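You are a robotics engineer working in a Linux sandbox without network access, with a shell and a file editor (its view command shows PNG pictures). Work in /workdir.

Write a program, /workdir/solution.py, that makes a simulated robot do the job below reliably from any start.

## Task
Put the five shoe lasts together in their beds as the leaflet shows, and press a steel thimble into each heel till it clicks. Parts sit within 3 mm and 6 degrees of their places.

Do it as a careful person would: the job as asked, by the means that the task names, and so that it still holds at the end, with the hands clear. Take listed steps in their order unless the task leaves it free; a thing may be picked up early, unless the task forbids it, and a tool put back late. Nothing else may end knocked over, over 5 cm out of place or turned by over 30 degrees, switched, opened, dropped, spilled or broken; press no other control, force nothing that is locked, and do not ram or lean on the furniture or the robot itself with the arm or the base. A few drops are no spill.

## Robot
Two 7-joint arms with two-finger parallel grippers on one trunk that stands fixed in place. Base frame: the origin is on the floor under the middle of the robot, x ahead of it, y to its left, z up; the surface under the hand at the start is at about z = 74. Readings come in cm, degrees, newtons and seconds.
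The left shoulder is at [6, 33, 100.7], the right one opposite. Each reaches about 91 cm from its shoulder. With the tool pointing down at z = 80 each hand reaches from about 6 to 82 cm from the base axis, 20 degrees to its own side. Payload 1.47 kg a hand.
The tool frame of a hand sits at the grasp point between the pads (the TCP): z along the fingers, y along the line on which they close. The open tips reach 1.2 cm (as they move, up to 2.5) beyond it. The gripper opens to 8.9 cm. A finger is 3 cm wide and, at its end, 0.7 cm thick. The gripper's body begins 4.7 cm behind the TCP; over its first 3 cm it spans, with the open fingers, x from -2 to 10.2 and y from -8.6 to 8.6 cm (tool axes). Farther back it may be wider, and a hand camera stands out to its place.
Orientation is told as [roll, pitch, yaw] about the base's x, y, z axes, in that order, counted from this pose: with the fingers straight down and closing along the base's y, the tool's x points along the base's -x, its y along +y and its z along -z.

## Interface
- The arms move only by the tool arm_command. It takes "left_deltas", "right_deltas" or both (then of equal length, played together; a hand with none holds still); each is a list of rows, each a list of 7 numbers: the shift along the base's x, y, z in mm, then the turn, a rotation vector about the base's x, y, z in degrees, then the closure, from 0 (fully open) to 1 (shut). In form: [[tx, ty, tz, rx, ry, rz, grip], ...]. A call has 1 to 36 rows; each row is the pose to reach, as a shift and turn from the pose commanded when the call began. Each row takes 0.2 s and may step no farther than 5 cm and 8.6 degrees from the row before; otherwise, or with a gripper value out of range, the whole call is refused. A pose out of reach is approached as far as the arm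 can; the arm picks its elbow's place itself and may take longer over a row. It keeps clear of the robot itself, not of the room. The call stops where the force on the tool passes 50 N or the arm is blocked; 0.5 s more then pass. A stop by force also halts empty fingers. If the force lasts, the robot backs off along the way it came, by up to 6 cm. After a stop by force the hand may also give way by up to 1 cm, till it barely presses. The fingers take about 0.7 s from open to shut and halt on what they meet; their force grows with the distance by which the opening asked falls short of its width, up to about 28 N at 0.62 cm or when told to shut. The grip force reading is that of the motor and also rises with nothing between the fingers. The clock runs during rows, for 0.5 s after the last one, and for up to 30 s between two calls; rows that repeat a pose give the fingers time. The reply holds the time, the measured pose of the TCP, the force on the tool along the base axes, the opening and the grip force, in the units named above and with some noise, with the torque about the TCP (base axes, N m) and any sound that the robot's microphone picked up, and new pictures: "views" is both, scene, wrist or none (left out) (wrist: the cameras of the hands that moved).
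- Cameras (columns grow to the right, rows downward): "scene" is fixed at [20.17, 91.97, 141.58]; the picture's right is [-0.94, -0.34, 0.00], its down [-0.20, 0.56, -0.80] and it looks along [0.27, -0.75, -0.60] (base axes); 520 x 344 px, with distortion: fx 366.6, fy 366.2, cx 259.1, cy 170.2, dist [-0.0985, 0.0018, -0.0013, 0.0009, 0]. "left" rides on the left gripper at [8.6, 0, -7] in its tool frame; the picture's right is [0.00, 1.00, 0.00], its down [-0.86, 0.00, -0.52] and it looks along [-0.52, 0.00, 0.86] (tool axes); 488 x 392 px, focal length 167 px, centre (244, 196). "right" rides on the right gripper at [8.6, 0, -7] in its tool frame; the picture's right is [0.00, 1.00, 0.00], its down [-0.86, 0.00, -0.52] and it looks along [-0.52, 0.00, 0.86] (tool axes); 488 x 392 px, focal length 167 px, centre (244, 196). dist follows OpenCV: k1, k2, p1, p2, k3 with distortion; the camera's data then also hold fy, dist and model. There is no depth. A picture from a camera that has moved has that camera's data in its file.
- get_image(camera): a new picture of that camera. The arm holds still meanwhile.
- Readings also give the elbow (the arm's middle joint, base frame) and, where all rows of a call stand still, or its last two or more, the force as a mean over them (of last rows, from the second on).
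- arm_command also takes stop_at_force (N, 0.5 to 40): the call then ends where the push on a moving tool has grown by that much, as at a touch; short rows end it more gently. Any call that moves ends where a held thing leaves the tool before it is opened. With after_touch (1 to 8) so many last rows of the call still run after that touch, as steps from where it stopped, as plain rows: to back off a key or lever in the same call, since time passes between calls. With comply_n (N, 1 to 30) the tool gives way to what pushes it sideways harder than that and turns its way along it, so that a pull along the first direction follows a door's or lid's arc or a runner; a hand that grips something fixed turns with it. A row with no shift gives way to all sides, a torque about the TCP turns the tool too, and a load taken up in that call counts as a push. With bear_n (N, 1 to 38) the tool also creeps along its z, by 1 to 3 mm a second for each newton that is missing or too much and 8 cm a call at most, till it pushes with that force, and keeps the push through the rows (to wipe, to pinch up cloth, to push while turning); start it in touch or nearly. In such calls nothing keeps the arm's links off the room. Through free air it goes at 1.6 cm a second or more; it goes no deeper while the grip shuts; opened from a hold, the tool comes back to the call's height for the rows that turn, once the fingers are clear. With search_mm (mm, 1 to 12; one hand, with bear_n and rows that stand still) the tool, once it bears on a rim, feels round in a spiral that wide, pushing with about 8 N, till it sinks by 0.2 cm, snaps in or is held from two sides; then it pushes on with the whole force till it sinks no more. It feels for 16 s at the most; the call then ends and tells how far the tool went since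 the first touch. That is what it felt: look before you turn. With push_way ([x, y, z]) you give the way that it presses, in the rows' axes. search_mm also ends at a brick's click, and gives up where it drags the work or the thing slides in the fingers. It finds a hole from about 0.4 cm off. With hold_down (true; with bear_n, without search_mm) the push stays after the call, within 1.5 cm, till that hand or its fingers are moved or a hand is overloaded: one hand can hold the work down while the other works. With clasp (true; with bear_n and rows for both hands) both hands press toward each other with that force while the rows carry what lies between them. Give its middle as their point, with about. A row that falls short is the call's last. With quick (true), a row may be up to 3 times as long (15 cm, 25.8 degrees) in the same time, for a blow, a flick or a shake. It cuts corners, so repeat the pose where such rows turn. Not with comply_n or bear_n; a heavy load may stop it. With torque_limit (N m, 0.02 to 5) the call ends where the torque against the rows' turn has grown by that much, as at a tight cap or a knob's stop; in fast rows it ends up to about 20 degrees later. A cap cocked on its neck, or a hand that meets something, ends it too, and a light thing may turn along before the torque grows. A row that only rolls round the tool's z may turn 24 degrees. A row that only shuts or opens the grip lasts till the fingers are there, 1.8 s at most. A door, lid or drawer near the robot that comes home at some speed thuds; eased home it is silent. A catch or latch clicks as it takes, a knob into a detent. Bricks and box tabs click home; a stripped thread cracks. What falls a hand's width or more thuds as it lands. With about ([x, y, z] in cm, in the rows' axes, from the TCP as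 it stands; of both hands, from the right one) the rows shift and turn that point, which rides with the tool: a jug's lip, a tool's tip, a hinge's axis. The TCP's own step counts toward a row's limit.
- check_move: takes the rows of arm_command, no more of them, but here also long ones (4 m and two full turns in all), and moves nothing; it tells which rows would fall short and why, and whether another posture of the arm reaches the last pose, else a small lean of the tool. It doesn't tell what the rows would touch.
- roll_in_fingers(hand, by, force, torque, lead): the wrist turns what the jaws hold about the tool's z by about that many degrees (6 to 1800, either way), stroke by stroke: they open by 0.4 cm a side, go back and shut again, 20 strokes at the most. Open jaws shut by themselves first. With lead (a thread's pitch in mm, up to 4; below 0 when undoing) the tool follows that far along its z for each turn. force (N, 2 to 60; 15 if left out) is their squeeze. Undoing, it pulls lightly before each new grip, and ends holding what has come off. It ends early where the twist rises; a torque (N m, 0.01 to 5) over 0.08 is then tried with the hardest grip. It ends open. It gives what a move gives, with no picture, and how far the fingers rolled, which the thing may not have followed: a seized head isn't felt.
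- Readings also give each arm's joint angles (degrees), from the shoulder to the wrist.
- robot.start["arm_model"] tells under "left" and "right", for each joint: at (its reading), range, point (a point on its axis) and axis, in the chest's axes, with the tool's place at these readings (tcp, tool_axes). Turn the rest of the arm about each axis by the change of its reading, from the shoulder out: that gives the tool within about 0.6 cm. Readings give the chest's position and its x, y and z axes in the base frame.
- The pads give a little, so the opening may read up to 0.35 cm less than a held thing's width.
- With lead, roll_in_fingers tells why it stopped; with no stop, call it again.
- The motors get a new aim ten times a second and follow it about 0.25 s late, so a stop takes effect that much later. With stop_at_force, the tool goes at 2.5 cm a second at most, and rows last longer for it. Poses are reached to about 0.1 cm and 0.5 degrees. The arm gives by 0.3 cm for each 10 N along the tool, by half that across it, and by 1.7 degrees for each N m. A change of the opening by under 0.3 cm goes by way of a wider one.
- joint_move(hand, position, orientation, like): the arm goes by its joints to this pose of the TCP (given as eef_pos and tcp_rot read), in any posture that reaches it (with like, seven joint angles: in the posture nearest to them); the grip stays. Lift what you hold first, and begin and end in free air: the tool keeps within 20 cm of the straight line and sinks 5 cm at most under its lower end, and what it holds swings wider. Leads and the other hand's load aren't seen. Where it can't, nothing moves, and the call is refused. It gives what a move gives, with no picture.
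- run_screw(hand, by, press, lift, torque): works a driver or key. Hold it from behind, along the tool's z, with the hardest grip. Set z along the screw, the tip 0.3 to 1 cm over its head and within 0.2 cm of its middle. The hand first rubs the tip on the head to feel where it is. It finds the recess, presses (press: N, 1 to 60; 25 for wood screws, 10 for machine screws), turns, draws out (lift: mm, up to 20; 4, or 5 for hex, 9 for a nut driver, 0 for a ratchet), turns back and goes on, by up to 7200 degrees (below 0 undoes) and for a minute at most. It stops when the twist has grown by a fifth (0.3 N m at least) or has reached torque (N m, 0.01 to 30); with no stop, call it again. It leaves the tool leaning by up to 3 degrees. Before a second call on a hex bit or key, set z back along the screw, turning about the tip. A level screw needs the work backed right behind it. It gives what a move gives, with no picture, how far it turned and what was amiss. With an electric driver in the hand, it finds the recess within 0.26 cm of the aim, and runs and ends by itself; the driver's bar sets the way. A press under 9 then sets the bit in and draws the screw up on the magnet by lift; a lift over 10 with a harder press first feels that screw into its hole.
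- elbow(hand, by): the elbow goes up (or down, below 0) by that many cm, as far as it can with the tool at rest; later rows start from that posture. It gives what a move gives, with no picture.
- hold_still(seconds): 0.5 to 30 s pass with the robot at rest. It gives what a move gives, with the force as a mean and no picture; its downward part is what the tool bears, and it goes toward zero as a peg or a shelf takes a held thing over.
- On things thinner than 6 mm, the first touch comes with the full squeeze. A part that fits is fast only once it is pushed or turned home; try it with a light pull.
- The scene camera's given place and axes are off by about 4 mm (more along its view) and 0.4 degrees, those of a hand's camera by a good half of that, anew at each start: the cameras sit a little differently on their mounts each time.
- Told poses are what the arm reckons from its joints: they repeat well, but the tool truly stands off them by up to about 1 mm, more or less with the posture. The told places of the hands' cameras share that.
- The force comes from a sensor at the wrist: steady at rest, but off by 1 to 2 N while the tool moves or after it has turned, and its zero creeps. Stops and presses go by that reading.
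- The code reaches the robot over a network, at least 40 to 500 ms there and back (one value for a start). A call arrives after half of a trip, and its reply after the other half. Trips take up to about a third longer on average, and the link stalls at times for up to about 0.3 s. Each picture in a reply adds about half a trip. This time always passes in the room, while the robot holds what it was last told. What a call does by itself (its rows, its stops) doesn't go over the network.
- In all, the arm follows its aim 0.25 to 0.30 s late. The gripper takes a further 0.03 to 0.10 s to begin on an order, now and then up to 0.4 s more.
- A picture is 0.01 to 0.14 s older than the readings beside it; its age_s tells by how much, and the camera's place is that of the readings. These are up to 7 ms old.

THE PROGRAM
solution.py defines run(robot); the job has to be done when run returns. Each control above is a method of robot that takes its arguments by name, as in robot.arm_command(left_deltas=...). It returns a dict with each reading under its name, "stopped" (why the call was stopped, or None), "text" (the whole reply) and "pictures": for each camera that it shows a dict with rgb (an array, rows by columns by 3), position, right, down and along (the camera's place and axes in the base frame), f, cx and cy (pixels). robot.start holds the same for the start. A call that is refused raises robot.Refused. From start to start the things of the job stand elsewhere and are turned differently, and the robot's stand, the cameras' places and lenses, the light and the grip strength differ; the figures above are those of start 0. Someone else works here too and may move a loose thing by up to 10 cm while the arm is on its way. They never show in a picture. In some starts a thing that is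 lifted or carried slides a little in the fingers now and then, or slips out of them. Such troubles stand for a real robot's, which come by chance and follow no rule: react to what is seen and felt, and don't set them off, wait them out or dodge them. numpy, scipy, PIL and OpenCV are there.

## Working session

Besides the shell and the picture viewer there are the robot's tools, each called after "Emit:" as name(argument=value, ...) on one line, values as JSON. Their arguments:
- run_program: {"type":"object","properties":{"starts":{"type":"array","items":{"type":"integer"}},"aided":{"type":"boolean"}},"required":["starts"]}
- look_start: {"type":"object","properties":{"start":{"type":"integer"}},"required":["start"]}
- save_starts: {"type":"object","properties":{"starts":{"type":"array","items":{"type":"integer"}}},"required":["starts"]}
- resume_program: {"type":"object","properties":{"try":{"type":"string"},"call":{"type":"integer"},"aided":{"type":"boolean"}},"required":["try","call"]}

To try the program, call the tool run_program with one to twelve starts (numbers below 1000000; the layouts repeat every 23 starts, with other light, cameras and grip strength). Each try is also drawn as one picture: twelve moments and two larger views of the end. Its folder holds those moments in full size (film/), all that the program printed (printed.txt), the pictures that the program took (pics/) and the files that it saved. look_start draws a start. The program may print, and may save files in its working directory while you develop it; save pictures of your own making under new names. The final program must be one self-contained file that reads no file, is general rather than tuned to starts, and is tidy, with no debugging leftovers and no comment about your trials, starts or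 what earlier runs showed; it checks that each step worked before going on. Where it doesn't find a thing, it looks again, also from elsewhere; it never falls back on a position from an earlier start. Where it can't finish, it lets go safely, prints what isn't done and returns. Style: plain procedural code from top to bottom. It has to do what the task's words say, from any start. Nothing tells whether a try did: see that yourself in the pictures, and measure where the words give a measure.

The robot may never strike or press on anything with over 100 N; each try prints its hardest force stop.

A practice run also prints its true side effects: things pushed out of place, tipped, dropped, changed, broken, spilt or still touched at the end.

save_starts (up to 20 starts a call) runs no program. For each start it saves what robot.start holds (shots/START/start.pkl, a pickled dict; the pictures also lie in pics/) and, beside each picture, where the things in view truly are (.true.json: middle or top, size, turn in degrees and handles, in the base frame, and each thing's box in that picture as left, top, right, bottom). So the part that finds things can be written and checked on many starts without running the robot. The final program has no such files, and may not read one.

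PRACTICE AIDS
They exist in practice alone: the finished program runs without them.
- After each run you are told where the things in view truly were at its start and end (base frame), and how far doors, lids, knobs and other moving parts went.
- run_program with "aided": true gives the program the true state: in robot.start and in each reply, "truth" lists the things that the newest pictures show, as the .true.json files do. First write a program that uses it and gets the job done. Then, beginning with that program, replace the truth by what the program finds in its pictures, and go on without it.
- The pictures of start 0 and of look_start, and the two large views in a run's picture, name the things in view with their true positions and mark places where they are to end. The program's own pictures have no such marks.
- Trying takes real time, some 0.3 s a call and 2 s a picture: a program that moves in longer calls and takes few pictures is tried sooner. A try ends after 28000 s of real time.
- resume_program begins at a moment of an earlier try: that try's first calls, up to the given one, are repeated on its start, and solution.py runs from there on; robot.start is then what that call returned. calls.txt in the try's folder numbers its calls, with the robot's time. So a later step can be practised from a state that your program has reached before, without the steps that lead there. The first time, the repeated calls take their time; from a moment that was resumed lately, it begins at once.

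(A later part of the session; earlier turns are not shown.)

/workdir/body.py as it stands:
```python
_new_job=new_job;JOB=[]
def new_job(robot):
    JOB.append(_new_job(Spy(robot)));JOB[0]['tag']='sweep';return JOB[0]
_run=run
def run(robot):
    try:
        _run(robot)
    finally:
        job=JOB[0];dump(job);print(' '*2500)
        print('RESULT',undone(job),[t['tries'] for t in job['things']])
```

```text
                                                                                                                                                                                                                                                                                                                                                                                                                                                                                                                                                                                                                                                                                                                                                                                                                                                                                                                                                                                                                                                                                                                                                                                                                                                                                                                                                                                                                                                                                                                                                                                                                                                                                                                                                                                                                                                                                                                                                                                                                                                                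                                                                                                                                                                                                                                                                                                                                                                                                                                                                           
RESULT [] [1, 1, 1, 1, 1, 1, 1, 2, 1, 1, 1, 1, 1, 1, 2]

start 64: the program ran to its end; ended at 853 s after 500 calls; force stops 0; side effects: none; picture: runs/030_start64/film.png
truly, at the start (base frame, cm): yellow last forepart middle [75.3, 37.3, 76.7], turned -90.0 degrees; yellow last heel middle [48.1, -33.2, 76.8], turned 172.0 degrees; green last forepart middle [58.5, 34.3, 76.7], turned 101.0 degrees; green last heel middle [61.8, -30.3, 76.8], turned -30.0 degrees; orange last forepart middle [41.4, 44.8, 76.7], turned 25.0 degrees; orange last heel middle [78.8, -2.8, 76.8], turned -148.0 degrees; blue last forepart middle [80.0, 24.2, 76.7], turned -37.0 degrees; blue last heel middle [47.2, -21.8, 76.8], turned 34.0 degrees; red last forepart middle [53.9, 44.8, 76.7], turned -97.0 degrees; red last heel middle [71.0, -34.4, 76.8], turned -83.0 degrees; steel thimble middle [49.3, 35.1, 75.4], turned -24.0 degrees; steel thimble middle [41.1, 2.7, 75.4], turned -167.0 degrees; steel thimble middle [42.6, -5.5, 75.4], turned 154.0 degrees; steel thimble middle [51.1, 13.6, 75.4], turned 95.0 degrees; steel thimble middle [82.1, -15.9, 75.4], turned -95.0 degrees; thimble block middle [47.5, -2.0, 74.8], turned -90.0 degrees
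truly, at the end (base frame, cm): yellow last forepart middle [66.0, 12.9, 77.9], turned -90.0 degrees; yellow last heel middle [59.2, 12.9, 78.0], turned -90.0 degrees; green last forepart middle [66.4, 5.4, 77.9], turned -90.0 degrees; green last heel middle [59.3, 5.6, 78.0], turned -91.0 degrees; orange last forepart middle [66.9, -2.0, 77.9], turned -89.0 degrees; orange last heel middle [59.4, -2.0, 78.0], turned -89.0 degrees; blue last forepart middle [67.3, -9.3, 77.9], turned -90.0 degrees; blue last heel middle [59.5, -9.3, 78.0], turned -89.0 degrees; red last forepart middle [67.9, -16.8, 77.9], turned -90.0 degrees; red last heel middle [59.8, -16.6, 78.0], turned -90.0 degrees; steel thimble middle [58.9, 12.8, 79.7], turned 105.0 degrees; steel thimble middle [58.8, -2.1, 79.7], turned -147.0 degrees; steel thimble middle [58.8, -9.4, 79.7], turned 168.0 degrees; steel thimble middle [58.8, 5.5, 79.7], turned 83.0 degrees; steel thimble middle [58.9, -16.7, 79.7], turned 123.0 degrees
                                                                                                                                                                                                                                                                                                                                                                                                                                                                                                                                                                                                                                                                                                                                                                                                                                                                                                                                                                                                                                                                                                                                                                                                                                                                                                                                                                                                                                      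                                                                                                                                                                                                                                                                                                                                                                                                                                                                                                                                                                                                                                                                                                                                                                                                                                                                                                                                                                                                                                                                                                     
RESULT [] [1, 1, 1, 1, 2, 1, 1, 2, 1, 1, 1, 1, 1, 1, 1]

start 66: the program ran to its end; ended at 722 s after 468 calls; force stops 0; side effects: none; picture: runs/030_start66/film.png
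truly, at the start (base frame, cm): yellow last forepart middle [63.3, 30.5, 76.7], turned -85.0 degrees; yellow last heel middle [55.7, -27.0, 76.8], turned 132.0 degrees; green last forepart middle [49.1, 25.1, 76.7], turned 150.0 degrees; green last heel middle [79.9, -3.2, 76.8], turned -156.0 degrees; orange last forepart middle [60.5, 50.5, 76.7], turned 75.0 degrees; orange last heel middle [68.8, -34.0, 76.8], turned -101.0 degrees; blue last forepart middle [76.2, 30.7, 76.7], turned -100.0 degrees; blue last heel middle [75.2, -22.3, 76.8], turned 129.0 degrees; red last forepart middle [45.9, 37.6, 76.7], turned -89.0 degrees; red last heel middle [58.3, -36.9, 76.8], turned 17.0 degrees; steel thimble middle [76.4, 3.6, 75.4], turned 3.0 degrees; steel thimble middle [53.1, -19.9, 75.4], turned 140.0 degrees; steel thimble middle [45.2, -16.8, 75.4], turned -68.0 degrees; steel thimble middle [67.6, -23.1, 75.4], turned 20.0 degrees; steel thimble middle [43.0, 7.5, 75.4], turned 142.0 degrees; thimble block middle [47.5, 3.0, 74.8], turned -90.0 degrees
truly, at the end (base frame, cm): yellow last forepart middle [66.0, 17.9, 77.9], turned -90.0 degrees; yellow last heel middle [59.2, 17.9, 78.0], turned -90.0 degrees; green last forepart middle [66.3, 10.5, 77.9], turned -90.0 degrees; green last heel middle [59.2, 10.5, 78.0], turned -90.0 degrees; orange last forepart middle [66.9, 3.0, 77.9], turned -90.0 degrees; orange last heel middle [59.4, 3.1, 78.0], turned -90.0 degrees; blue last forepart middle [67.3, -4.3, 77.9], turned -90.0 degrees; blue last heel middle [59.5, -4.3, 78.0], turned -89.0 degrees; red last forepart middle [67.9, -11.8, 77.9], turned -89.0 degrees; red last heel middle [59.8, -11.7, 78.0], turned -89.0 degrees; steel thimble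 middle [58.7, 10.4, 79.7], turned -102.0 degrees; steel thimble middle [58.7, -4.4, 79.7], turned -164.0 degrees; steel thimble middle [58.8, 3.0, 79.7], turned 155.0 degrees; steel thimble middle [58.8, -11.8, 79.7], turned -112.0 degrees
truly, parts that move: pink box inner wall turns from 90 (shut) to 0 (open) degrees: 0 at the start, 0 to 0 on the way, 0 at the end
                                                                                                                                                                                                                                                                                                                                                                                                                                                                                                                                                                                                                                                                                                                                                                                                                                                                                                                                                                                                                                                                                                                                                                                                                                                                                                                                                                                                                                                                                                                                                                                                                                                                                                                                                                                                                                                                                                                                                                                                                                                                                                         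                                                                                                                                                                                                                                                                                                                                                                                                                                  
RESULT [] [1, 1, 1, 1, 2, 1, 3, 1, 1, 1, 1, 1, 1, 1, 1]

start 67: the program ran to its end; ended at 831 s after 499 calls; force stops 0; side effects: none; picture: runs/030_start67/film.png
truly, at the start (base frame, cm): yellow last forepart middle [80.7, 34.4, 76.7], turned 12.0 degrees; yellow last heel middle [51.9, -10.9, 76.8], turned -87.0 degrees; green last forepart middle [52.2, 54.2, 76.7], turned -167.0 degrees; green last heel middle [68.2, -22.9, 76.8], turned 44.0 degrees; orange last forepart middle [88.0, 49.7, 76.7], turned 25.0 degrees; orange last heel middle [57.2, -24.7, 76.8], turned 78.0 degrees; blue last forepart middle [52.4, 39.7, 76.7], turned -43.0 degrees; blue last heel middle [85.9, -20.6, 76.8], turned 139.0 degrees; red last forepart middle [68.7, 46.2, 76.7], turned 56.0 degrees; red last heel middle [53.4, -33.8, 76.8], turned 162.0 degrees; steel thimble middle [57.3, 31.5, 75.4], turned -18.0 degrees; steel thimble middle [53.5, 26.6, 75.4], turned -175.0 degrees; steel thimble middle [68.4, 35.0, 75.4], turned -78.0 degrees; steel thimble middle [57.9, 16.7, 75.4], turned -67.0 degrees; steel thimble middle [57.6, -3.1, 75.4], turned -72.0 degrees; thimble block middle [52.5, 8.0, 74.8], turned -90.0 degrees
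truly, at the end (base frame, cm): yellow last forepart middle [70.9, 22.8, 77.9], turned -91.0 degrees; yellow last heel middle [64.1, 23.0, 78.0], turned -91.0 degrees; green last forepart middle [71.4, 15.5, 77.9], turned -91.0 degrees; green last heel middle [64.3, 15.6, 78.0], turned -91.0 degrees; orange last forepart middle [71.9, 8.0, 77.9], turned -90.0 degrees; orange last heel middle [64.5, 8.1, 78.0], turned -90.0 degrees; blue last forepart middle [72.3, 0.6, 77.9], turned -90.0 degrees; blue last heel middle [64.5, 0.7, 78.0], turned -91.0 degrees; red last forepart middle [72.8, -6.8, 77.9], turned -90.0 degrees; red last heel middle [64.7, -6.7, 78.0], turned -90.0 degrees; steel thimble middle [63.8, 8.0, 79.7], turned 172.0 degrees; steel thimble middle [63.7, 0.6, 79.7], turned 42.0 degrees; steel thimble middle [63.8, -6.8, 79.7], turned 83.0 degrees
                                                                                                                                                                                                                                                                                                                                                                                                                                                                                                                                                                                                                                                                                                                                                                                                                                                                                                                                                                                                                                                                                                                                                                                                                                                                                                                                                                                                                                                                                                                                                                            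                                                                                                                                                                                                                                                                                                                                                                                                                                                                                                                                                                                                                                                                                                                                                                                                                                                                                                                                                               
RESULT [] [2, 1, 2, 1, 2, 1, 1, 1, 2, 1, 1, 1, 1, 1, 1]

start 47: the program ran to its end; ended at 865 s after 542 calls; force stops 0; side effects: none; picture: runs/030_start47/film.png
truly, at the start (base frame, cm): yellow last forepart middle [81.2, 30.9, 76.7], turned 11.0 degrees; yellow last heel middle [57.1, -37.5, 76.8], turned 174.0 degrees; green last forepart middle [46.1, 12.2, 76.7], turned -147.0 degrees; green last heel middle [64.9, -37.6, 76.8], turned -105.0 degrees; orange last forepart middle [61.7, 32.2, 76.7], turned -4.0 degrees; orange last heel middle [79.1, -21.1, 76.8], turned -44.0 degrees; blue last forepart middle [74.3, 16.5, 76.7], turned 30.0 degrees; blue last heel middle [45.1, -25.5, 76.8], turned -103.0 degrees; red last forepart middle [51.0, 26.7, 76.7], turned -95.0 degrees; red last heel middle [74.5, -33.5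, 76.8], turned -33.0 degrees; steel thimble middle [50.5, -11.9, 75.4], turned 31.0 degrees; steel thimble middle [45.4, 20.1, 75.4], turned 58.0 degrees; steel thimble middle [41.6, 21.7, 75.4], turned 19.0 degrees; steel thimble middle [45.8, -32.9, 75.4], turned -152.0 degrees; steel thimble middle [50.2, -48.5, 75.4], turned 15.0 degrees; thimble block middle [47.5, -7.0, 74.8], turned -90.0 degrees
truly, at the end (base frame, cm): yellow last forepart middle [65.9, 7.9, 77.9], turned -89.0 degrees; yellow last heel middle [59.2, 7.8, 78.0], turned -89.0 degrees; green last forepart middle [66.4, 0.4, 77.9], turned -90.0 degrees; green last heel middle [59.3, 0.5, 78.0], turned -90.0 degrees; orange last forepart middle [66.9, -7.0, 77.9], turned -90.0 degrees; orange last heel middle [59.5, -6.8, 78.0], turned -90.0 degrees; blue last forepart middle [67.4, -14.4, 77.9], turned -89.0 degrees; blue last heel middle [59.6, -14.3, 78.0], turned -90.0 degrees; red last forepart middle [67.8, -21.8, 77.9], turned -90.0 degrees; red last heel middle [59.7, -21.6, 78.0], turned -90.0 degrees; steel thimble middle [58.8, -6.9, 79.7], turned 45.0 degrees; steel thimble middle [58.8, 0.4, 79.7], turned -161.0 degrees; steel thimble middle [58.8, 7.7, 79.7], turned -9.0 degrees; steel thimble middle [58.8, -14.4, 79.7], turned 102.0 degrees; steel thimble middle [58.8, -21.7, 79.7], turned 146.0 degrees
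                                                                                                                                                                                                                                                                                                                                                                                                                                                                                                                                                                                                                                                                                                                                                                                                                                                                                                                                                                                                                                                                                                                                                                                                                                                                                                                                                                                                                                                                                                                                                                                                                                                                                                                                                                                                                                                                                                                                                                                                                                                                                                                                                                                                                                                                                                                                                                                                                                                                                                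                                           
RESULT [] [2, 1, 1, 2, 1, 1, 1, 1, 1, 1, 1, 1, 1, 6, 1]
```

```bash
cd /workdir && ls && cat an.sh && ./an.sh 030 2>&1 | head -150
```

```text
D.pkl
D1.pkl
D2.pkl
an.sh
ba.py
ba2.py
body.py
body_drop.py
body_main.py
body_x.py
devlib.py
e1.py
e2.py
export.py
export2.py
f.txt
final.py
final_solution.py
forepart_fit2.pkl
h.txt
heel_fit2.pkl
leaf.pkl
lg.sh
lg2.sh
lib.py
mk.sh
mont.py
o1.txt
o2.txt
off.py
pics
plate0.py
plate_fit.pkl
plate_init.pkl
rep.py
runs
shape.py
shape2.py
shape_fit.pkl
shots
show.py
solution.py
solution_last_full.py
src
src_v1
src_v2
src_v3
src_v4
src_v5
start0
swiv.py
t1.py
t10.py
t11.py
t12.py
t13.py
t2.py
t20.py
t21.py
t22.py
t23.py
t24.py
t25.py
t26.py
t27.py
t28.py
t29.py
t3.py
t30.py
t31.py
t32.py
t33.py
t34.py
t35.py
t36.py
t4.py
t5.py
t6.py
t7.py
t8.py
t9.py
top.py
truth.py
v
#!/bin/sh
# anomalies only
for d in runs/$1_start*; do echo "== $d"; awk '/^plan /{p=substr($0,1,60)} /^(NO |PICK|LOST|MOVED|NEIGH|ROUTE|ROOM|BLOCKED|GUESS|REFUSED|Not done|Trace)|heard [^s]|left the tool|blocked|^lead [a-z]* \[ ?-?0\.[0-9]|^press [123]/{ if(p!=""){print p;p=""}; print "    " substr($0,1,130)}' $d/printed.txt | grep -v "REFUSED" | sed "s/{'cost': //; s/'hand': //" | head -${2:-30}; done
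== runs/030_start46
== runs/030_start47
plan thimble 90.4, 'right', 'opening': 4.8,
      [444] stop: [[55.2, -36.2, 95.27]] (right hand): the held thing left the tool; the commanded pose is now the measured
      [444] heard thud
    LOST thimble [ 55.25 -36.19  95.42]
plan thimble 35.58, 'right', 'opening': 4.8
== runs/030_start48
plan yellow forepart 5.89, 'left', 'opening
    NO HOVER True
plan red forepart 12.62, 'left', 'opening':
    PICK FAILED None 5.56
== runs/030_start49
plan red forepart 39.3, 'left', 'opening': 
    BLOCKED 74.95
plan yellow heel 103.95, 'right', 'opening'
== runs/030_start51
plan orange heel 7.83, 'left', 'opening': 7
    PICK FAILED None 4.32
plan thimble 33.65, 'right', 'opening': 4.8
      [484] stop: [[56.6, -26.08, 83.68]] (right hand): the held thing left the tool; the commanded pose is now the measured
    LOST thimble [ 56.57 -26.06  83.81]
== runs/030_start57
plan blue forepart 7.14, 'left', 'opening':
      [167] stop: [[66.28, 0.62, 88.0]] (left hand): the held thing left the tool; the commanded pose is now the measured 
    LOST blue forepart [66.25  0.61 88.04]
plan blue forepart 48.89, 'left', 'opening'
      [186] stop: [[70.6, 41.09, 86.4]] (left hand): the held thing left the tool; the commanded pose is now the measured 
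      [186] heard thud
    LOST blue forepart [70.57 41.08 86.45]
plan orange heel 46.84, 'left', 'opening': 
      [226] stop: [[59.93, 35.45, 85.18]] (left hand): the held thing left the tool; the commanded pose is now the measured 
    LOST orange heel [59.87 35.45 85.21]
plan orange heel 109.6, 'left', 'opening': 
      [245] heard thud
      [247] stop: [[65.91, 38.29, 84.09]] in row 1 (left hand): the held thing left the tool; the commanded pose is now the 
    LOST orange heel [65.88 38.27 84.06]
plan orange heel 69.29, 'left', 'opening': 
      [263] stop: [[67.2, 48.2, 79.93]] in row 6 (left hand): the held thing left the tool; the commanded pose is now the 
    PICK FAILED None 6.52
plan yellow heel 20.42, 'right', 'opening':
    lead heel [0.15 0.   0.  ] [0.11 0.04 0.03] 0.02 [-0.1, -0.2, 0.6]
plan blue heel 8.78, 'right', 'opening': 7.
== runs/030_start60
== runs/030_start62
plan orange heel 0.75, 'right', 'opening': 
    NO HOVER True
== runs/030_start64
plan orange heel 24.98, 'left', 'opening': 
    lead dovetail [0.17 0.   0.  ] [0.14 0.01 3.98] 3.97 [-0.1, 0.3, 0.3]
    lead dovetail [0.09 0.15 0.  ] [-0.04  0.13  3.9 ] 3.89 [-0.3, -0.2, 0.4]
    lead dovetail [-0.08  0.15  0.  ] [-0.07  0.12  3.9 ] 3.9 [-0.8, 0.3, 0.6]
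    lead dovetail [-0.17  0.    0.  ] [-0.25 -0.08  3.88] 3.88 [-0.8, 0.1, -0.2]
    lead dovetail [-0.09 -0.15  0.  ] [-0.18 -0.08  3.86] 3.87 [-0.4, -0.2, 0.4]
    lead dovetail [ 0.08 -0.15  0.  ] [-0.02 -0.24  3.93] 3.9 [-0.8, -0.2, 0.2]
== runs/030_start65
plan green heel 6.25, 'right', 'opening': 6
    ROUTE 0.72 [ 69.95 -24.51  79.85] [44.5   0.35 85.58]
plan yellow heel 4.2, 'right', 'opening': 7
    lead heel [0.15 0.   0.  ] [0.09 0.05 0.  ] -0.01 [-0.9, -1.0, 3.8]
== runs/030_start66
plan green heel 4.17, 'left', 'opening': 7.
    NO HOVER True
== runs/030_start67
plan green heel 10.39, 'right', 'opening': 
plan red heel 0.16, 'right', 'opening': 7.7
    ROUTE 0.14 [ 35.   -32.99 114.69] [ 53.1  -34.4   84.11]
```

```bash
cd /workdir && wc -l src/*.py && cat final.py && cat mk.sh
```

```text
   304 src/a_base.py
   257 src/b_arm.py
   218 src/c_cam.py
   207 src/d_parts.py
    38 src/dev.py
   185 src/e_small.py
   150 src/f_plan.py
   243 src/g_survey.py
   547 src/h_work.py
  2149 total
"""strip the development calls from lib.py -> final_solution.py, and lint it"""
import ast,os,re,builtins
os.system('cat src/[a-z]_*.py > lib.py')
L=[l for l in open('lib.py').read().split('\n') if not re.match(r'\s*(if least > 0: )?(say|report)\(|\s*thing\["quality"\] =',l)]
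s='\n'.join(L).rstrip('\n')+'\n';open('final_solution.py','w').write(s);tree=ast.parse(s)
for i,l in enumerate(s.split('\n'),1):
    if len(l)>120 or l!=l.rstrip(): print('LONG',i,len(l),l)
loads=[n.id for n in ast.walk(tree) if isinstance(n,ast.Name) and isinstance(n.ctx,ast.Load)]
top=[n.name for n in tree.body if isinstance(n,ast.FunctionDef)]+[m.id for n in tree.body if isinstance(n,ast.Assign) for t in n.targets for m in ast.walk(t) if isinstance(m,ast.Name)]
print('unused',[t for t in top if t not in loads],'dups',{t for t in top if top.count(t)>1})
for f in tree.body:
    if isinstance(f,ast.FunctionDef):
        st={n.id for n in ast.walk(f) if isinstance(n,ast.Name) and isinstance(n.ctx,ast.Store)}|{a.arg for a in ast.walk(f) if isinstance(a,ast.arg)}|{n.name for n in ast.walk(f) if isinstance(n,(ast.FunctionDef,ast.ExceptHandler)) and n is not f and n.name}
        ld={n.id for n in ast.walk(f) if isinstance(n,ast.Name) and isinstance(n.ctx,ast.Load)}
        if st-ld-{'_'}: print('unused in',f.name,st-ld-{'_'})
        if st&set(top): print('shadows in',f.name,st&set(top))
        u=ld-st-set(top)-set(dir(builtins))-{'np','cv2','itertools','CubicSpline','gaussian_filter1d','Rotation'}
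        if u: print('UNDEFINED in',f.name,u)
keys=re.findall(r'"([a-z_]+)"',s);print('once',[k for k in set(keys) if keys.count(k)==1]);print(s.count('\n'),'lines')
cat src/[a-z]_*.py > lib.py; cat lib.py src/dev.py body.py > solution.py
```

```bash
cd /workdir && python3 final.py && sed -n 1,560p final_solution.py
```

```text
unused ['run'] dups set()
once ['clock', 'f', 'fine', 'dark', 'down', 'click', 'whole', 'along', 'natural', 'position', 'cx', 'rgb', 'cy', 'name', 'ij', 'snap', 'stopped', 'heard']
2082 lines
"""Put five shoe lasts together in their beds and press a thimble into each heel.

Lengths are in cm, angles in degrees, forces in N. Poses are 4 x 4 matrices in the base frame.
Both halves of a last share one frame: origin on the sole under the dovetail, x toward the toe, z up.
A thimble's frame has its origin in its foot and z toward its flange.
"""
import itertools

import cv2
import numpy as np
from scipy.interpolate import CubicSpline
from scipy.ndimage import gaussian_filter1d
from scipy.spatial.transform import Rotation

# ---------------------------------------------------------------- the robot

HANDS = ("left", "right")
OTHER = {"left": "right", "right": "left"}
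SIDE = {"left": 1, "right": -1}
SHOULDER = {"left": np.array([6, 33, 100.7]), "right": np.array([6, -33, 100.7])}
UPPER_ARM, FOREARM, WRIST_OFFSET, HAND_LENGTH = 29.77, 35.1, 7.6, 24.68
UPPER_ARM_CRANK, FOREARM_CRANK = 10.16, 12.75
OPEN, EMPTY = 8.9, 0.6
CAMERA_MOUNT = np.array([[0, -0.85627, -0.51653, 8.57],
                         [1, 0, 0, 0],
                         [0, -0.51653, 0.85627, -7.03],
                         [0, 0, 0, 1]])
X, Y, Z = np.eye(3)
POINT_DOWN = np.diag([-1.0, 1, -1, 1])

# ---------------------------------------------------------------- the bench

TABLE = 74.0
BED_FLOOR = TABLE + 1.2
PLATE_TOP = TABLE + 1.7
# The plate is screwed to the bench. Its frame is that of the middle last, and these are given in it.
PLATE_CORNERS = ((-9.2, -19.25), (10.95, 19.25))
BENCH_CORNERS = ((-23.6, -46.0), (38.0, 64.0))
WALL_Y = -55.0
BED_STEP = (0.265, -7.4, 0)
BED_GROWTH = np.array([0.0422, 0.0268])
BED_OUTLINE = np.array([
    (-6.59, 0.55), (-6.65, -0.26), (-6.35, -1.00), (-5.83, -1.60), (-5.13, -1.94), (-4.40, -2.12),
    (-3.65, -2.20), (-2.91, -2.22), (-2.16, -2.21), (-1.43, -2.15), (-0.70, -2.10), (0.04, -2.09),
    (0.77, -2.14), (1.50, -2.24), (2.22, -2.39), (2.93, -2.61), (3.66, -2.74), (4.41, -2.81),
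    (5.16, -2.80), (5.90, -2.73), (6.64, -2.58), (7.36, -2.34), (8.04, -1.99), (8.65, -1.50),
    (9.11, -0.84), (9.14, -0.03), (8.68, 0.60), (8.15, 1.14), (7.54, 1.58), (6.90, 1.96),
    (6.21, 2.26), (5.51, 2.52), (4.78, 2.70), (4.04, 2.79), (3.29, 2.81), (2.54, 2.77),
    (1.81, 2.68), (1.07, 2.60), (0.34, 2.49), (-0.39, 2.40), (-1.13, 2.34), (-1.86, 2.29),
    (-2.59, 2.26), (-3.33, 2.22), (-4.08, 2.19), (-4.83, 2.07), (-5.55, 1.79), (-6.17, 1.30)])
BLOCK_HEIGHT = 1.6
LEAFLET = np.array([(x, y, z) for x, z in [*np.linspace((-0.3, 0), (13.8, 27.7), 9), (19, 0)]
                    for y in np.linspace(21, -21, 12)])

# ---------------------------------------------------------------- the parts

COLOURS = ("yellow", "green", "orange", "blue", "red")  # sizes 21 to 25, beds from left to right
HUES = (46, 120, 22, 216, 2.5)
WOOD = len(COLOURS)
# Cross-sections of size 23: share of the length, middle y, bottom z, top z, half widths at SECTION_LEVELS.
SECTION_LEVELS = np.array([0, 0.07, 0.25, 0.5, 0.76, 0.94, 1])
SECTIONS = {
    "forepart": np.array([
        [0.000, 0.18, 0.00, 5.18, 1.84, 2.07, 2.15, 1.95, 1.62, 1.32, 1.19],
        [0.056, 0.20, 0.00, 5.39, 1.93, 2.07, 2.18, 2.00, 1.67, 1.36, 1.17],
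        [0.206, 0.20, 0.00, 4.55, 2.05, 2.26, 2.37, 2.20, 1.78, 1.29, 0.97],
        [0.362, 0.07, 0.00, 3.45, 2.32, 2.53, 2.63, 2.46, 1.96, 1.38, 1.02],
        [0.539, -0.07, 0.02, 2.50, 2.36, 2.57, 2.63, 2.49, 2.00, 1.30, 0.88],
        [0.717, -0.24, 0.05, 2.09, 2.07, 2.20, 2.26, 2.14, 1.74, 1.21, 0.80],
        [0.858, -0.37, 0.07, 1.84, 1.55, 1.63, 1.66, 1.56, 1.23, 0.82, 0.50],
        [0.953, -0.45, 0.08, 1.53, 0.89, 0.91, 0.94, 0.87, 0.69, 0.41, 0.21],
        [0.997, -0.43, 0.07, 1.15, 0.36, 0.39, 0.37, 0.34, 0.28, 0.18, 0.06],
        [1.008, -0.42, 0.07, 0.99, 0.19, 0.19, 0.19, 0.16, 0.13, 0.08, 0.03]]),
    "heel": np.array([
        [-1.005, 0.00, 0.00, 5.52, 0.25, 0.33, 0.38, 0.35, 0.24, 0.10, 0.05],
        [-0.996, 0.00, 0.00, 5.54, 0.44, 0.50, 0.53, 0.49, 0.36, 0.29, 0.25],
        [-0.948, 0.00, 0.00, 5.58, 0.96, 1.05, 1.12, 1.05, 0.87, 0.69, 0.64],
        [-0.852, 0.00, 0.00, 5.60, 1.45, 1.56, 1.67, 1.51, 1.23, 1.04, 0.95],
        [-0.702, 0.00, 0.00, 5.60, 1.74, 1.88, 1.96, 1.81, 1.52, 1.26, 1.15],
        [-0.495, 0.00, 0.00, 5.60, 1.84, 1.99, 2.07, 1.91, 1.60, 1.31, 1.19],
        [-0.250, 0.07, 0.00, 5.60, 1.84, 1.98, 2.07, 1.91, 1.62, 1.32, 1.20],
        [0.000, 0.19, 0.00, 5.60, 1.84, 2.05, 2.14, 1.95, 1.63, 1.33, 1.22]])}
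LENGTH_SHARE = {"forepart": 0.58, "heel": 0.42}
TONGUE_DEPTH = 0.73
HEEL_HEIGHT = 5.6
HOLE_FROM_BACK = 2.58
THIMBLE_LENGTH, THIMBLE_RADIUS, FLANGE_RADIUS, FLANGE_THICKNESS, BORE_RADIUS = 2.8, 0.6, 0.8, 0.2, 0.42
# Centre of mass, and the directions that point down when the thing is at rest, upright first.
CENTRES = {"forepart": (3.25, 0.05, 1.7), "heel": (-3.08, 0.04, 2.64), "thimble": (0, 0, 1.5)}
RESTS = {
    "forepart": ((0, 0, -1), (0.36, 0.73, 0.58), (0.19, -0.83, 0.52), (0.44, 0, 0.9), (-0.92, 0.39, 0),
                 (-0.88, -0.48, 0)),
    "heel": ((0, 0, -1), (-0.08, 0.98, 0.19), (0.03, -0.98, 0.19), (1, 0, 0), (0, 0, 1)),
    "thimble": ((0, 0, -1), (1, 0, -0.08), (0, 0, 1))}
# Ways to grip size 23: the point between the pads, the line on which they close, the width there,
# how far the fingers reach below the point, and a cost.
GRIPS = {
    "forepart": (((3.3, 0.05, 1.3), Y, 5.3, 0.6, 0), ((1.5, 0.2, 2.6), Y, 4.5, 0.6, 15),
                 ((6.2, -0.2, 1.05), 0.1 * X + 0.995 * Z, 2.4, 0.6, 30),
                 ((1.2, 0.2, 2.7), 0.545 * Y - 0.839 * Z, 6.3, 1, 20),
                 ((1.2, 0.2, 2.7), 0.545 * Y + 0.839 * Z, 6.3, 1, 20)),
    "heel": (((-2.6, 0.05, 1.5), Y, 4.35, 0.7, 0), ((-2.6, 0.05, 3.2), Y, 3.85, 0.7, 12),
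             ((-3.2, 0, 3), X, 6.45, 1.2, 5), ((-2.6, 0.05, 2.8), Z, 5.6, 1.2, 30)),
    "thimble": (((0, 0, 2.7), Y, 1.6, 1.1, 0), ((0, 0, 2.7), Y, 1.6, 0.6, 8), ((0, 0, 1.4), Y, 1.4, 0.45, 10),
                ((0, 0, 1.4), Z, 2.8, 0.4, 10))}


# ---------------------------------------------------------------- geometry

def norm(v):
    return np.linalg.norm(v, axis=-1)


def unit(v):
    return v / np.maximum(norm(v), 1e-9)[..., None]


def dot(a, b):
    return (a * b).sum(-1)


def across(v, axis):
    """The share of v that is square to the axis."""
    return v - dot(v, axis)[..., None] * axis


def angle_about(a, b, axis):
    return np.degrees(np.arctan2(dot(np.cross(a, b), axis), dot(a, b)))


def angle_between(a, b):
    return np.degrees(np.arccos(np.clip(dot(unit(a), unit(b)), -1, 1)))


def shift(v):
    v = np.asarray(v, float)
    pose = np.tile(np.eye(4), v.shape[:-1] + (1, 1))
    pose[..., :3, 3] = v
    return pose


def turn(vector):
    vector = np.asarray(vector, float)
    pose = shift(0 * vector)
    matrices = Rotation.from_rotvec(vector.reshape(-1, 3), degrees=True).as_matrix()
    pose[..., :3, :3] = matrices.reshape(vector.shape + (3,))
    return pose


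def turn_onto(a, b):
    """The least turn that takes the direction a onto b."""
    axis = np.cross(a, b)
    return turn((unit(axis) if norm(axis) > 1e-6 else X) * angle_between(a, b))


def turn_between(a, b):
    """The rotation vector, in base axes, from pose a to pose b."""
    return Rotation.from_matrix(b[:3, :3] @ a[:3, :3].T).as_rotvec(degrees=True)


def about(point, rotation):
    return shift(point) @ rotation @ shift(-np.asarray(point))


def place_of(pose):
    return pose[..., :3, 3]


def apply(pose, points):
    return np.asarray(points) @ pose[:3, :3].T + pose[:3, 3]


def apply_each(poses, points):
    return points @ np.swapaxes(poses[..., :3, :3], -1, -2) + place_of(poses)[..., None, :]


def at_height(xy, z):
    xy = np.asarray(xy, float)
    return np.concatenate([xy, np.zeros(xy.shape[:-1] + (1,)) + np.asarray(z)[..., None]], -1)


def grid(*axes):
    return np.stack(np.meshgrid(*axes, indexing="ij"), -1)


def box_corners(low, high):
    return np.array(list(itertools.product(*zip(low, high))), float)


def outline_normals(outline):
    tangent = unit(np.roll(outline, -1, -2) - np.roll(outline, 1, -2))
    return np.stack([tangent[..., 1], -tangent[..., 0]], -1)


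# ---------------------------------------------------------------- shapes

def last_lofts(kind, size):
    """Rings of points, in order along x, for the body and, on a forepart, the tongue."""
    table = SECTIONS[kind]
    x = np.outer(table[:, 0], np.ones(7)) * (21 + size) / 1.5 * LENGTH_SHARE[kind]
    z = table[:, 2:3] + (table[:, 3:4] - table[:, 2:3]) * SECTION_LEVELS
    flanks = []
    for side in (1, -1):
        flank = np.stack([x, (table[:, 1:2] + side * table[:, 4:]) * (5.2 + 0.15 * size) / 5.5, z], -1)
        for axis in (0, 1):
            count = flank.shape[axis]
            spline = CubicSpline(np.arange(count), flank, axis=axis, bc_type="natural")
            flank = spline(np.arange(0, count - 0.9, 0.5))
        flanks.append(flank[:, ::side])
    lofts = [np.concatenate(flanks, 1)]
    if kind == "forepart":
        heights = (0.37, 2.3, 4.5, 4.7, 4.7, 4.5, 2.3, 0.37)
        widths = (1, 1, 1, 0.2, -0.2, -1, -1, -1)
        lofts.append(np.array([[(depth, half * w, h) for w, h in zip(widths, heights)]
                               for depth, half in ((-TONGUE_DEPTH, 0.59), (0, 0.33))]))
    return lofts


def circle(radius, z, count=24):
    angles = np.linspace(0, 2 * np.pi, count, endpoint=False)
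    return at_height(radius * np.stack([np.cos(angles), np.sin(angles)], -1), z)


def thimble_lofts():
    neck = THIMBLE_LENGTH - FLANGE_THICKNESS
    return [np.array([circle(THIMBLE_RADIUS, 0), circle(THIMBLE_RADIUS, neck)]),
            np.array([circle(FLANGE_RADIUS, neck), circle(FLANGE_RADIUS, THIMBLE_LENGTH)])]


def mesh_edges(lofts):
    """One row for each directed edge: its two corners, its own face and the face across it."""
    faces, first = [], 0
    for loft in lofts:
        index = first + np.arange(loft[..., 0].size).reshape(loft.shape[:2])
        beside = np.roll(index, -1, 1)
        faces += list(np.stack([index[:-1], beside[:-1], beside[1:], index[1:]], -1).reshape(-1, 4))
        faces += [index[0, ::-1], index[-1]]
        first += index.size
    owner = {edge: i for i, face in enumerate(faces) for edge in zip(face, np.roll(face, -1))}
    return np.array([(a, b, face, owner[b, a]) for (a, b), face in owner.items()])


def new_thing(kind, size=None):
    """A forepart, heel or thimble whose pose is not known yet."""
    centre = np.array(CENTRES[kind], float)
    if kind == "thimble":
        name, size, lofts = "thimble", None, thimble_lofts()
    else:
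        name, lofts = f"{COLOURS[size]} {kind}", last_lofts(kind, size)
        centre[0] *= (21 + size) / 23
    pieces = [lofts[0][:8], lofts[0][7:], lofts[1]] if kind == "forepart" else lofts
    return {"name": name, "kind": kind, "size": size, "centre": centre, "pose": None, "last_pose": None,
            "failed": [], "futile": [], "tries": 0, "stagings": 0,
            **dict.fromkeys(("seated", "plugged", "clicked", "shifted", "doubted", "missing"), False),
            "points": np.concatenate([loft.reshape(-1, 3) for loft in lofts]),
            "edges": mesh_edges(lofts), "pieces": [piece.reshape(-1, 3) for piece in pieces]}


def hole_mouth(heel):
    return np.array([heel["points"][:, 0].min() + HOLE_FROM_BACK, 0, HEEL_HEIGHT])


def centre_of(thing):
    return apply(thing["pose"], thing["centre"])


def latest_pose(thing):
    return thing["last_pose"] if thing["pose"] is None else thing["pose"]


def part(job, kind, size):
    return next(thing for thing in job["things"] if (thing["kind"], thing["size"]) == (kind, size))


def other_half(job, thing):
    return part(job, "heel" if thing["kind"] == "forepart" else "forepart", thing["size"])


def joined(job, thing):
    """Whether the thing is a half of a last that hangs on the other half by the dovetail."""
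    if thing["kind"] == "thimble" or other_half(job, thing)["pose"] is None:
        return False
    relative = np.linalg.inv(other_half(job, thing)["pose"]) @ thing["pose"]
    return (abs(place_of(relative)) < (0.8, 0.8, 5)).all() and norm(turn_between(np.eye(4), relative)) < 15


def thimbles(job):
    return [thing for thing in job["things"] if thing["kind"] == "thimble"]


def bed_pose(job, size):
    return job["plate"] @ shift(np.multiply(BED_STEP, size - 2))


def bed_outlines():
    return np.array([BED_OUTLINE * (1 + BED_GROWTH * k) + np.multiply(BED_STEP[:2], k) for k in range(-2, 3)])


def depth_within(job, corners, points):
    """How far the points lie inside a rectangle of the plate's frame."""
    local = apply(np.linalg.inv(job["plate"]), points)[..., :2]
    return np.minimum(local - corners[0], corners[1] - local).min(-1)


# ---------------------------------------------------------------- kinematics, with the elbow up

def solve_arm(hand, poses):
    """For tool poses: joint angles, the reach to spare (below 0 if out of reach), elbow and wrist."""
    axis, shoulder = poses[..., :3, 2], SHOULDER[hand]
    hand_root = place_of(poses) - HAND_LENGTH * axis
    outward = unit(across((hand_root - shoulder) * (1, 1, 0), axis))
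    for _ in range(14):
        wrist = hand_root - WRIST_OFFSET * outward
        span, ahead = norm(wrist - shoulder), unit(wrist - shoulder)
        above = unit(across(Z, ahead))
        dip = np.arccos(np.clip((span ** 2 + FOREARM ** 2 - UPPER_ARM ** 2) / (2 * span * FOREARM), -1, 1))
        dip = dip[..., None]
        roll_dip = dip + np.radians(FOREARM_CRANK)
        forearm = np.cos(roll_dip) * ahead - np.sin(roll_dip) * above
        outward = unit(outward + unit(across(forearm, axis)))
    elbow = wrist - FOREARM * (np.cos(dip) * ahead - np.sin(dip) * above)
    heading = unit(ahead * (1, 1, 0))
    hinge, sign = np.cross(Z, heading), -SIDE[hand]
    joints = np.stack([
        sign * angle_about(X, heading, Z),
        angle_about(Z, elbow - shoulder, hinge) - UPPER_ARM_CRANK,
        0 * span,
        angle_about(elbow - shoulder, wrist - elbow, hinge) + UPPER_ARM_CRANK + FOREARM_CRANK,
        sign * angle_about(hinge, np.cross(forearm, axis), forearm),
        angle_between(forearm, axis),
        sign * angle_about(outward, poses[..., :3, 0], axis)], -1)
    usable = ((abs(joints[..., 6]) < 167) & (abs(joints[..., 5] - 72) < 54) & (abs(joints[..., 4]) < 120)
              & (angle_between(outward, across(forearm, axis)) < 3) & (span > 21))
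    return joints, np.where(usable, UPPER_ARM + FOREARM - 0.5 - span, -10), elbow, wrist


def pose_of_joints(hand, joints):
    """The tool poses for rows of joint angles."""
    q = np.moveaxis(np.asarray(joints, float), -1, 0)[..., None]
    sign = -SIDE[hand]
    return (shift(SHOULDER[hand]) @ turn(sign * q[0] * Z) @ turn(q[1] * Y) @ turn(sign * q[2] * Z)
            @ shift(apply(turn(UPPER_ARM_CRANK * Y), UPPER_ARM * Z)) @ turn(q[3] * Y)
            @ shift(apply(turn(-FOREARM_CRANK * Y), FOREARM * Z)) @ turn(sign * q[4] * Z) @ turn(q[5] * Y)
            @ shift((-WRIST_OFFSET, 0, HAND_LENGTH)) @ turn((sign * q[6] + 180) * Z))


def nearer_hand(point):
    return min(HANDS, key=lambda hand: norm(point - SHOULDER[hand]))


def upright_tool(place, yaw):
    return shift(place) @ turn(yaw * Z) @ POINT_DOWN


# ---------------------------------------------------------------- clearance

def tip_reach(gap):
    """How far the fingertips stand beyond the TCP at this opening."""
    return np.sqrt(5.47 ** 2 - (gap / 2 - 0.95) ** 2) - 3.0


def hand_balls(gap):
    """Balls (x, y, z, radius) that cover the hand, in the tool frame. All but the fingers' are padded."""
    tip, half = tip_reach(gap), gap / 2
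    balls = [(9.4, 0, -8.4, 2.4), (7, 0, -10, 1.6), (5, 0, -11.5, 1.6), (-4, 0, -9.3, 3), (-4, 0, -11.5, 3)]
    balls += [(0, 0, z, 5.2) for z in (-13.5, -17, -21, -25)]
    for side in (1, -1):
        balls += [(x, side * (half + 0.35), tip - 0.33, 0.37) for x in (-1.2, -0.6, 0, 0.6, 1.2)]
        balls += [(x, side * (half + 0.58), tip - up, 0.65) for x in (-1, 0, 1) for up in (1.3, 2.2, 3.1, 4)]
        balls += [(0, side * (half + 0.6), tip - 5.4, 1.4), (0, side * (3.8 + 0.4 * gap), tip - 6.9, 1.7)]
        balls += [(0, side * y, z, r) for y in (1, 3) for z, r in ((-7, 2.5), (-10, 3.6))]
    return np.array(balls)


def solid(pose, points, pad=0.0):
    """A convex obstacle round the points: its bounding planes and its bounding ball."""
    normals = unit(np.array([n for n in itertools.product((-3, -1, 0, 1, 3), repeat=3)
                             if 3 in np.abs(n) and (0 in n or 1 not in np.abs(n))], float)) @ pose[:3, :3].T
    points = apply(pose, points)
    middle = (points.min(0) + points.max(0)) / 2
    return normals, (points @ normals.T).max(0) + pad, middle, norm(points - middle).max() + pad


def half_space(point, normal):
    return normal[None], np.array([dot(point, normal)]), point, np.inf


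def obstacles(job, hand, without=()):
    """Everything that this hand must keep off, but for the things named. Bench and plate come first."""
    plate, (low, high) = job["plate"], PLATE_CORNERS
    found = [half_space(TABLE * Z, Z), solid(plate, box_corners((*low, -2), (*high, PLATE_TOP - BED_FLOOR))),
             half_space(apply(plate, WALL_Y * Y), plate[:3, 1]), solid(job["leaflet"], LEAFLET, 0.3), *job["clutter"]]
    for thing in job["things"]:
        sunk = thing["kind"] == "thimble" and thing["seated"]
        if thing["pose"] is not None and not sunk and not any(thing is other for other in without):
            found += [solid(thing["pose"], piece) for piece in thing["pieces"]]
    if hand:
        found.append(solid(park_pose(job, OTHER[hand]), box_corners((-30, -9, -32), (11, 9, 18)), 1.0))
    return found


def ball_clearance(solids, centres, radii):
    """The least distance, up to 3 cm, from each row of balls to the solids."""
    radii = np.broadcast_to(radii, centres.shape[:-1]).ravel()
    flat = centres.reshape(-1, 3)
    squares = dot(flat, flat)
    least = np.full(len(flat), 3.0)
    for normals, offsets, middle, size in solids:
        near = np.flatnonzero(squares - 2 * flat @ middle + middle @ middle < (size + radii + 3) ** 2)
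        if len(near):
            least[near] = np.minimum(least[near], (flat[near] @ normals.T - offsets).max(1) - radii[near])
    return least.reshape(centres.shape[:-1]).min(-1)


def hand_clearance(solids, poses, gap, load=None):
    """The clearance of the hand and its load (points in the tool frame) at each of the tool poses."""
    balls = hand_balls(gap)
    if load is not None:
        balls = np.concatenate([balls, np.c_[load, np.full(len(load), 0.3)]])
    return ball_clearance(solids, apply_each(poses, balls[:, :3]), balls[:, 3])


def arm_clearance(solids, elbow, wrist):
    return ball_clearance(solids, np.stack([wrist, (wrist + elbow) / 2, elbow], -2), (8, 9, 10.5))


def clearance(solids, hand, poses, gap, load=None):
    return np.minimum(hand_clearance(solids, poses, gap, load), arm_clearance(solids, *solve_arm(hand, poses)[2:]))


# ---------------------------------------------------------------- moving

def note(job, reply):
    job["readings"].update({key: value for key, value in reply.items() if key != "pictures"})
    job["clicks"] += any(sound in str(reply.get("heard")) for sound in ("snap", "click"))
    return reply


def told_pose(job, hand):
    pose = shift(job["readings"][f"{hand}_eef_pos"])
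    pose[:3, :3] = Rotation.from_euler("xyz", job["readings"][f"{hand}_tcp_rot"], degrees=True).as_matrix()
    return pose @ POINT_DOWN


def tool_pose(job, hand):
    return shift(job["arm_offset"][hand] + job["tool_offset"][hand]) @ told_pose(job, hand)


def finger_gap(job, hand):
    return float(np.clip(job["readings"][f"{hand}_finger_gap"], 0, OPEN))


def send(job, hand, steps, **options):
    """Play rows of (shift, turn) with the present grip."""
    rows = [[float(v) for v in (*np.multiply(step[:3], 10), *step[3:], job["closure"][hand])] for step in steps]
    return note(job, job["robot"].arm_command(**{f"{hand}_deltas": rows}, **options))


def move_by(job, hand, way, rotation=(0, 0, 0), speed=12.0, **options):
    """A straight move that starts and ends softly."""
    count = int(np.clip(np.ceil(max(norm(way) / (0.2 * speed), norm(rotation) / 4)), 1, 34))
    shares = (1 - np.cos(np.pi * np.arange(1, count + 1) / count)) / 2
    return send(job, hand, np.outer(np.r_[shares, 1, 1], np.r_[way, rotation]), **options)


def move_to(job, hand, goal, **options):
    here = tool_pose(job, hand)
    return move_by(job, hand, place_of(goal) - place_of(here), turn_between(here, goal), **options)


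def set_gap(job, hand, gap):
    job["closure"][hand] = float(np.clip(1 - gap / OPEN, 0, 1))
    return send(job, hand, np.zeros((1, 6)))


def drawn_back(hand, pose, distance):
    """The pose raised, and pulled in as far as the arm's reach asks."""
    inward = unit((SHOULDER[hand] - place_of(pose)) * (1, 1, 0))
    poses = shift(distance * (Z + np.outer(np.linspace(0, 1, 11), inward))) @ pose
    return poses[np.argmax(solve_arm(hand, poses)[1] > 0.3)]


def routes(job, hand, goal, load, without):
    """Yields routes of poses to the goal, lowest first: by how much they lack room, the poses and their joints."""
    solids, tall_things = obstacles(job, hand, without), [half_space((TABLE + HEEL_HEIGHT - 0.6) * Z, Z)]
    here, gap = tool_pose(job, hand), finger_gap(job, hand)
    for rises in sorted(itertools.product((0, 3, 7, 11, 16), repeat=2), key=sum):
        route = np.array([drawn_back(hand, pose, rise) for pose, rise in zip((here, goal), rises) if rise] + [goal])
        joints, spare, _, _ = solve_arm(hand, route)
        if spare.min() > -0.3:
            stations = np.r_[[job["readings"][f"{hand}_joint angles"]], joints]
            legs = [np.linspace(a, b, 50) for a, b in zip(stations, stations[1:])]
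            poses = pose_of_joints(hand, np.concatenate(legs))
            yield max(lack_of_room(clearance(solids, hand, poses, gap, load), poses, 0.8),
                      lack_of_room(clearance(tall_things, hand, poses, gap, load), poses, 0.4)), route, joints


def lack_of_room(room, poses, slope):
    """By how much a path falls short of room. It may have less only as it rises from its start or sinks to its end."""
    needs = [room[end] - 0.3 + slope * norm(across(place_of(poses) - place_of(poses[end]), Z)) for end in (0, -1)]
    return (np.minimum(np.minimum(*needs), 1.5) - room).max()


def travel(job, hand, goal, load=None, without=()):
    """Go to a pose in free air by the joints, on the lowest clear route. Tells whether it got there."""
    gap = finger_gap(job, hand)
    for _ in range(3):
        least, stations = 1.0, []
        for lack, route, joints in routes(job, hand, goal, load, without):
            if lack < least:
                least, stations = lack, list(zip(route, joints))
            if lack <= 0:
                break
        if stations and all(swing(job, hand, *station) and finger_gap(job, hand) > gap - 1 for station in stations):
            return True
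        if finger_gap(job, hand) < gap - 1:
            break
        move_to(job, hand, roomier_pose(job, hand), stop_at_force=10)
    return False


def roomier_pose(job, hand):
    """A pose a little higher or, once the hand is well over the bench, a little nearer to where it parks."""
    here = tool_pose(job, hand)
    if place_of(here)[2] < TABLE + 12:
        return drawn_back(hand, here, 3)
    return shift(6 * unit(place_of(park_pose(job, hand) - here))) @ here


def swing(job, hand, goal, like, halvings=2):
    """One move by the joints, to the goal in the posture given. Where it is refused, it is made in halves."""
    place = place_of(goal) - job["arm_offset"][hand] - job["tool_offset"][hand]
    angles = Rotation.from_matrix((goal @ POINT_DOWN)[:3, :3]).as_euler("xyz", degrees=True)
    try:
        note(job, job["robot"].joint_move(hand=hand, position=place.tolist(), orientation=angles.tolist(),
                                          like=like.tolist()))
    except job["robot"].Refused:
        middle = (like + job["readings"][f"{hand}_joint angles"]) / 2
        return (halvings > 0 and swing(job, hand, pose_of_joints(hand, middle), middle, halvings - 1)
                and swing(job, hand, goal, like, halvings - 1))
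    return norm(place_of(tool_pose(job, hand)) - place_of(goal)) < 1.0


def park_pose(job, hand):
    """The hand drawn in, and swung outward as far as the wall allows."""
    room = apply(np.linalg.inv(job["plate"]), SHOULDER[hand])[1] - WALL_Y - 15
    outward = SIDE[hand] * np.degrees(np.arcsin(np.clip(room / 29, 0, 0.75)))
    return shift(SHOULDER[hand]) @ turn(outward * Z) @ upright_tool((29, 0, 14), 180)


def park(job, hand):
    goal = park_pose(job, hand)
    return norm(place_of(tool_pose(job, hand)) - place_of(goal)) < 1.0 or travel(job, hand, goal)


def go(job, hand, goal, load=None, without=()):
    """Travel with the other arm out of the way."""
    return park(job, OTHER[hand]) and travel(job, hand, goal, load, without)
```

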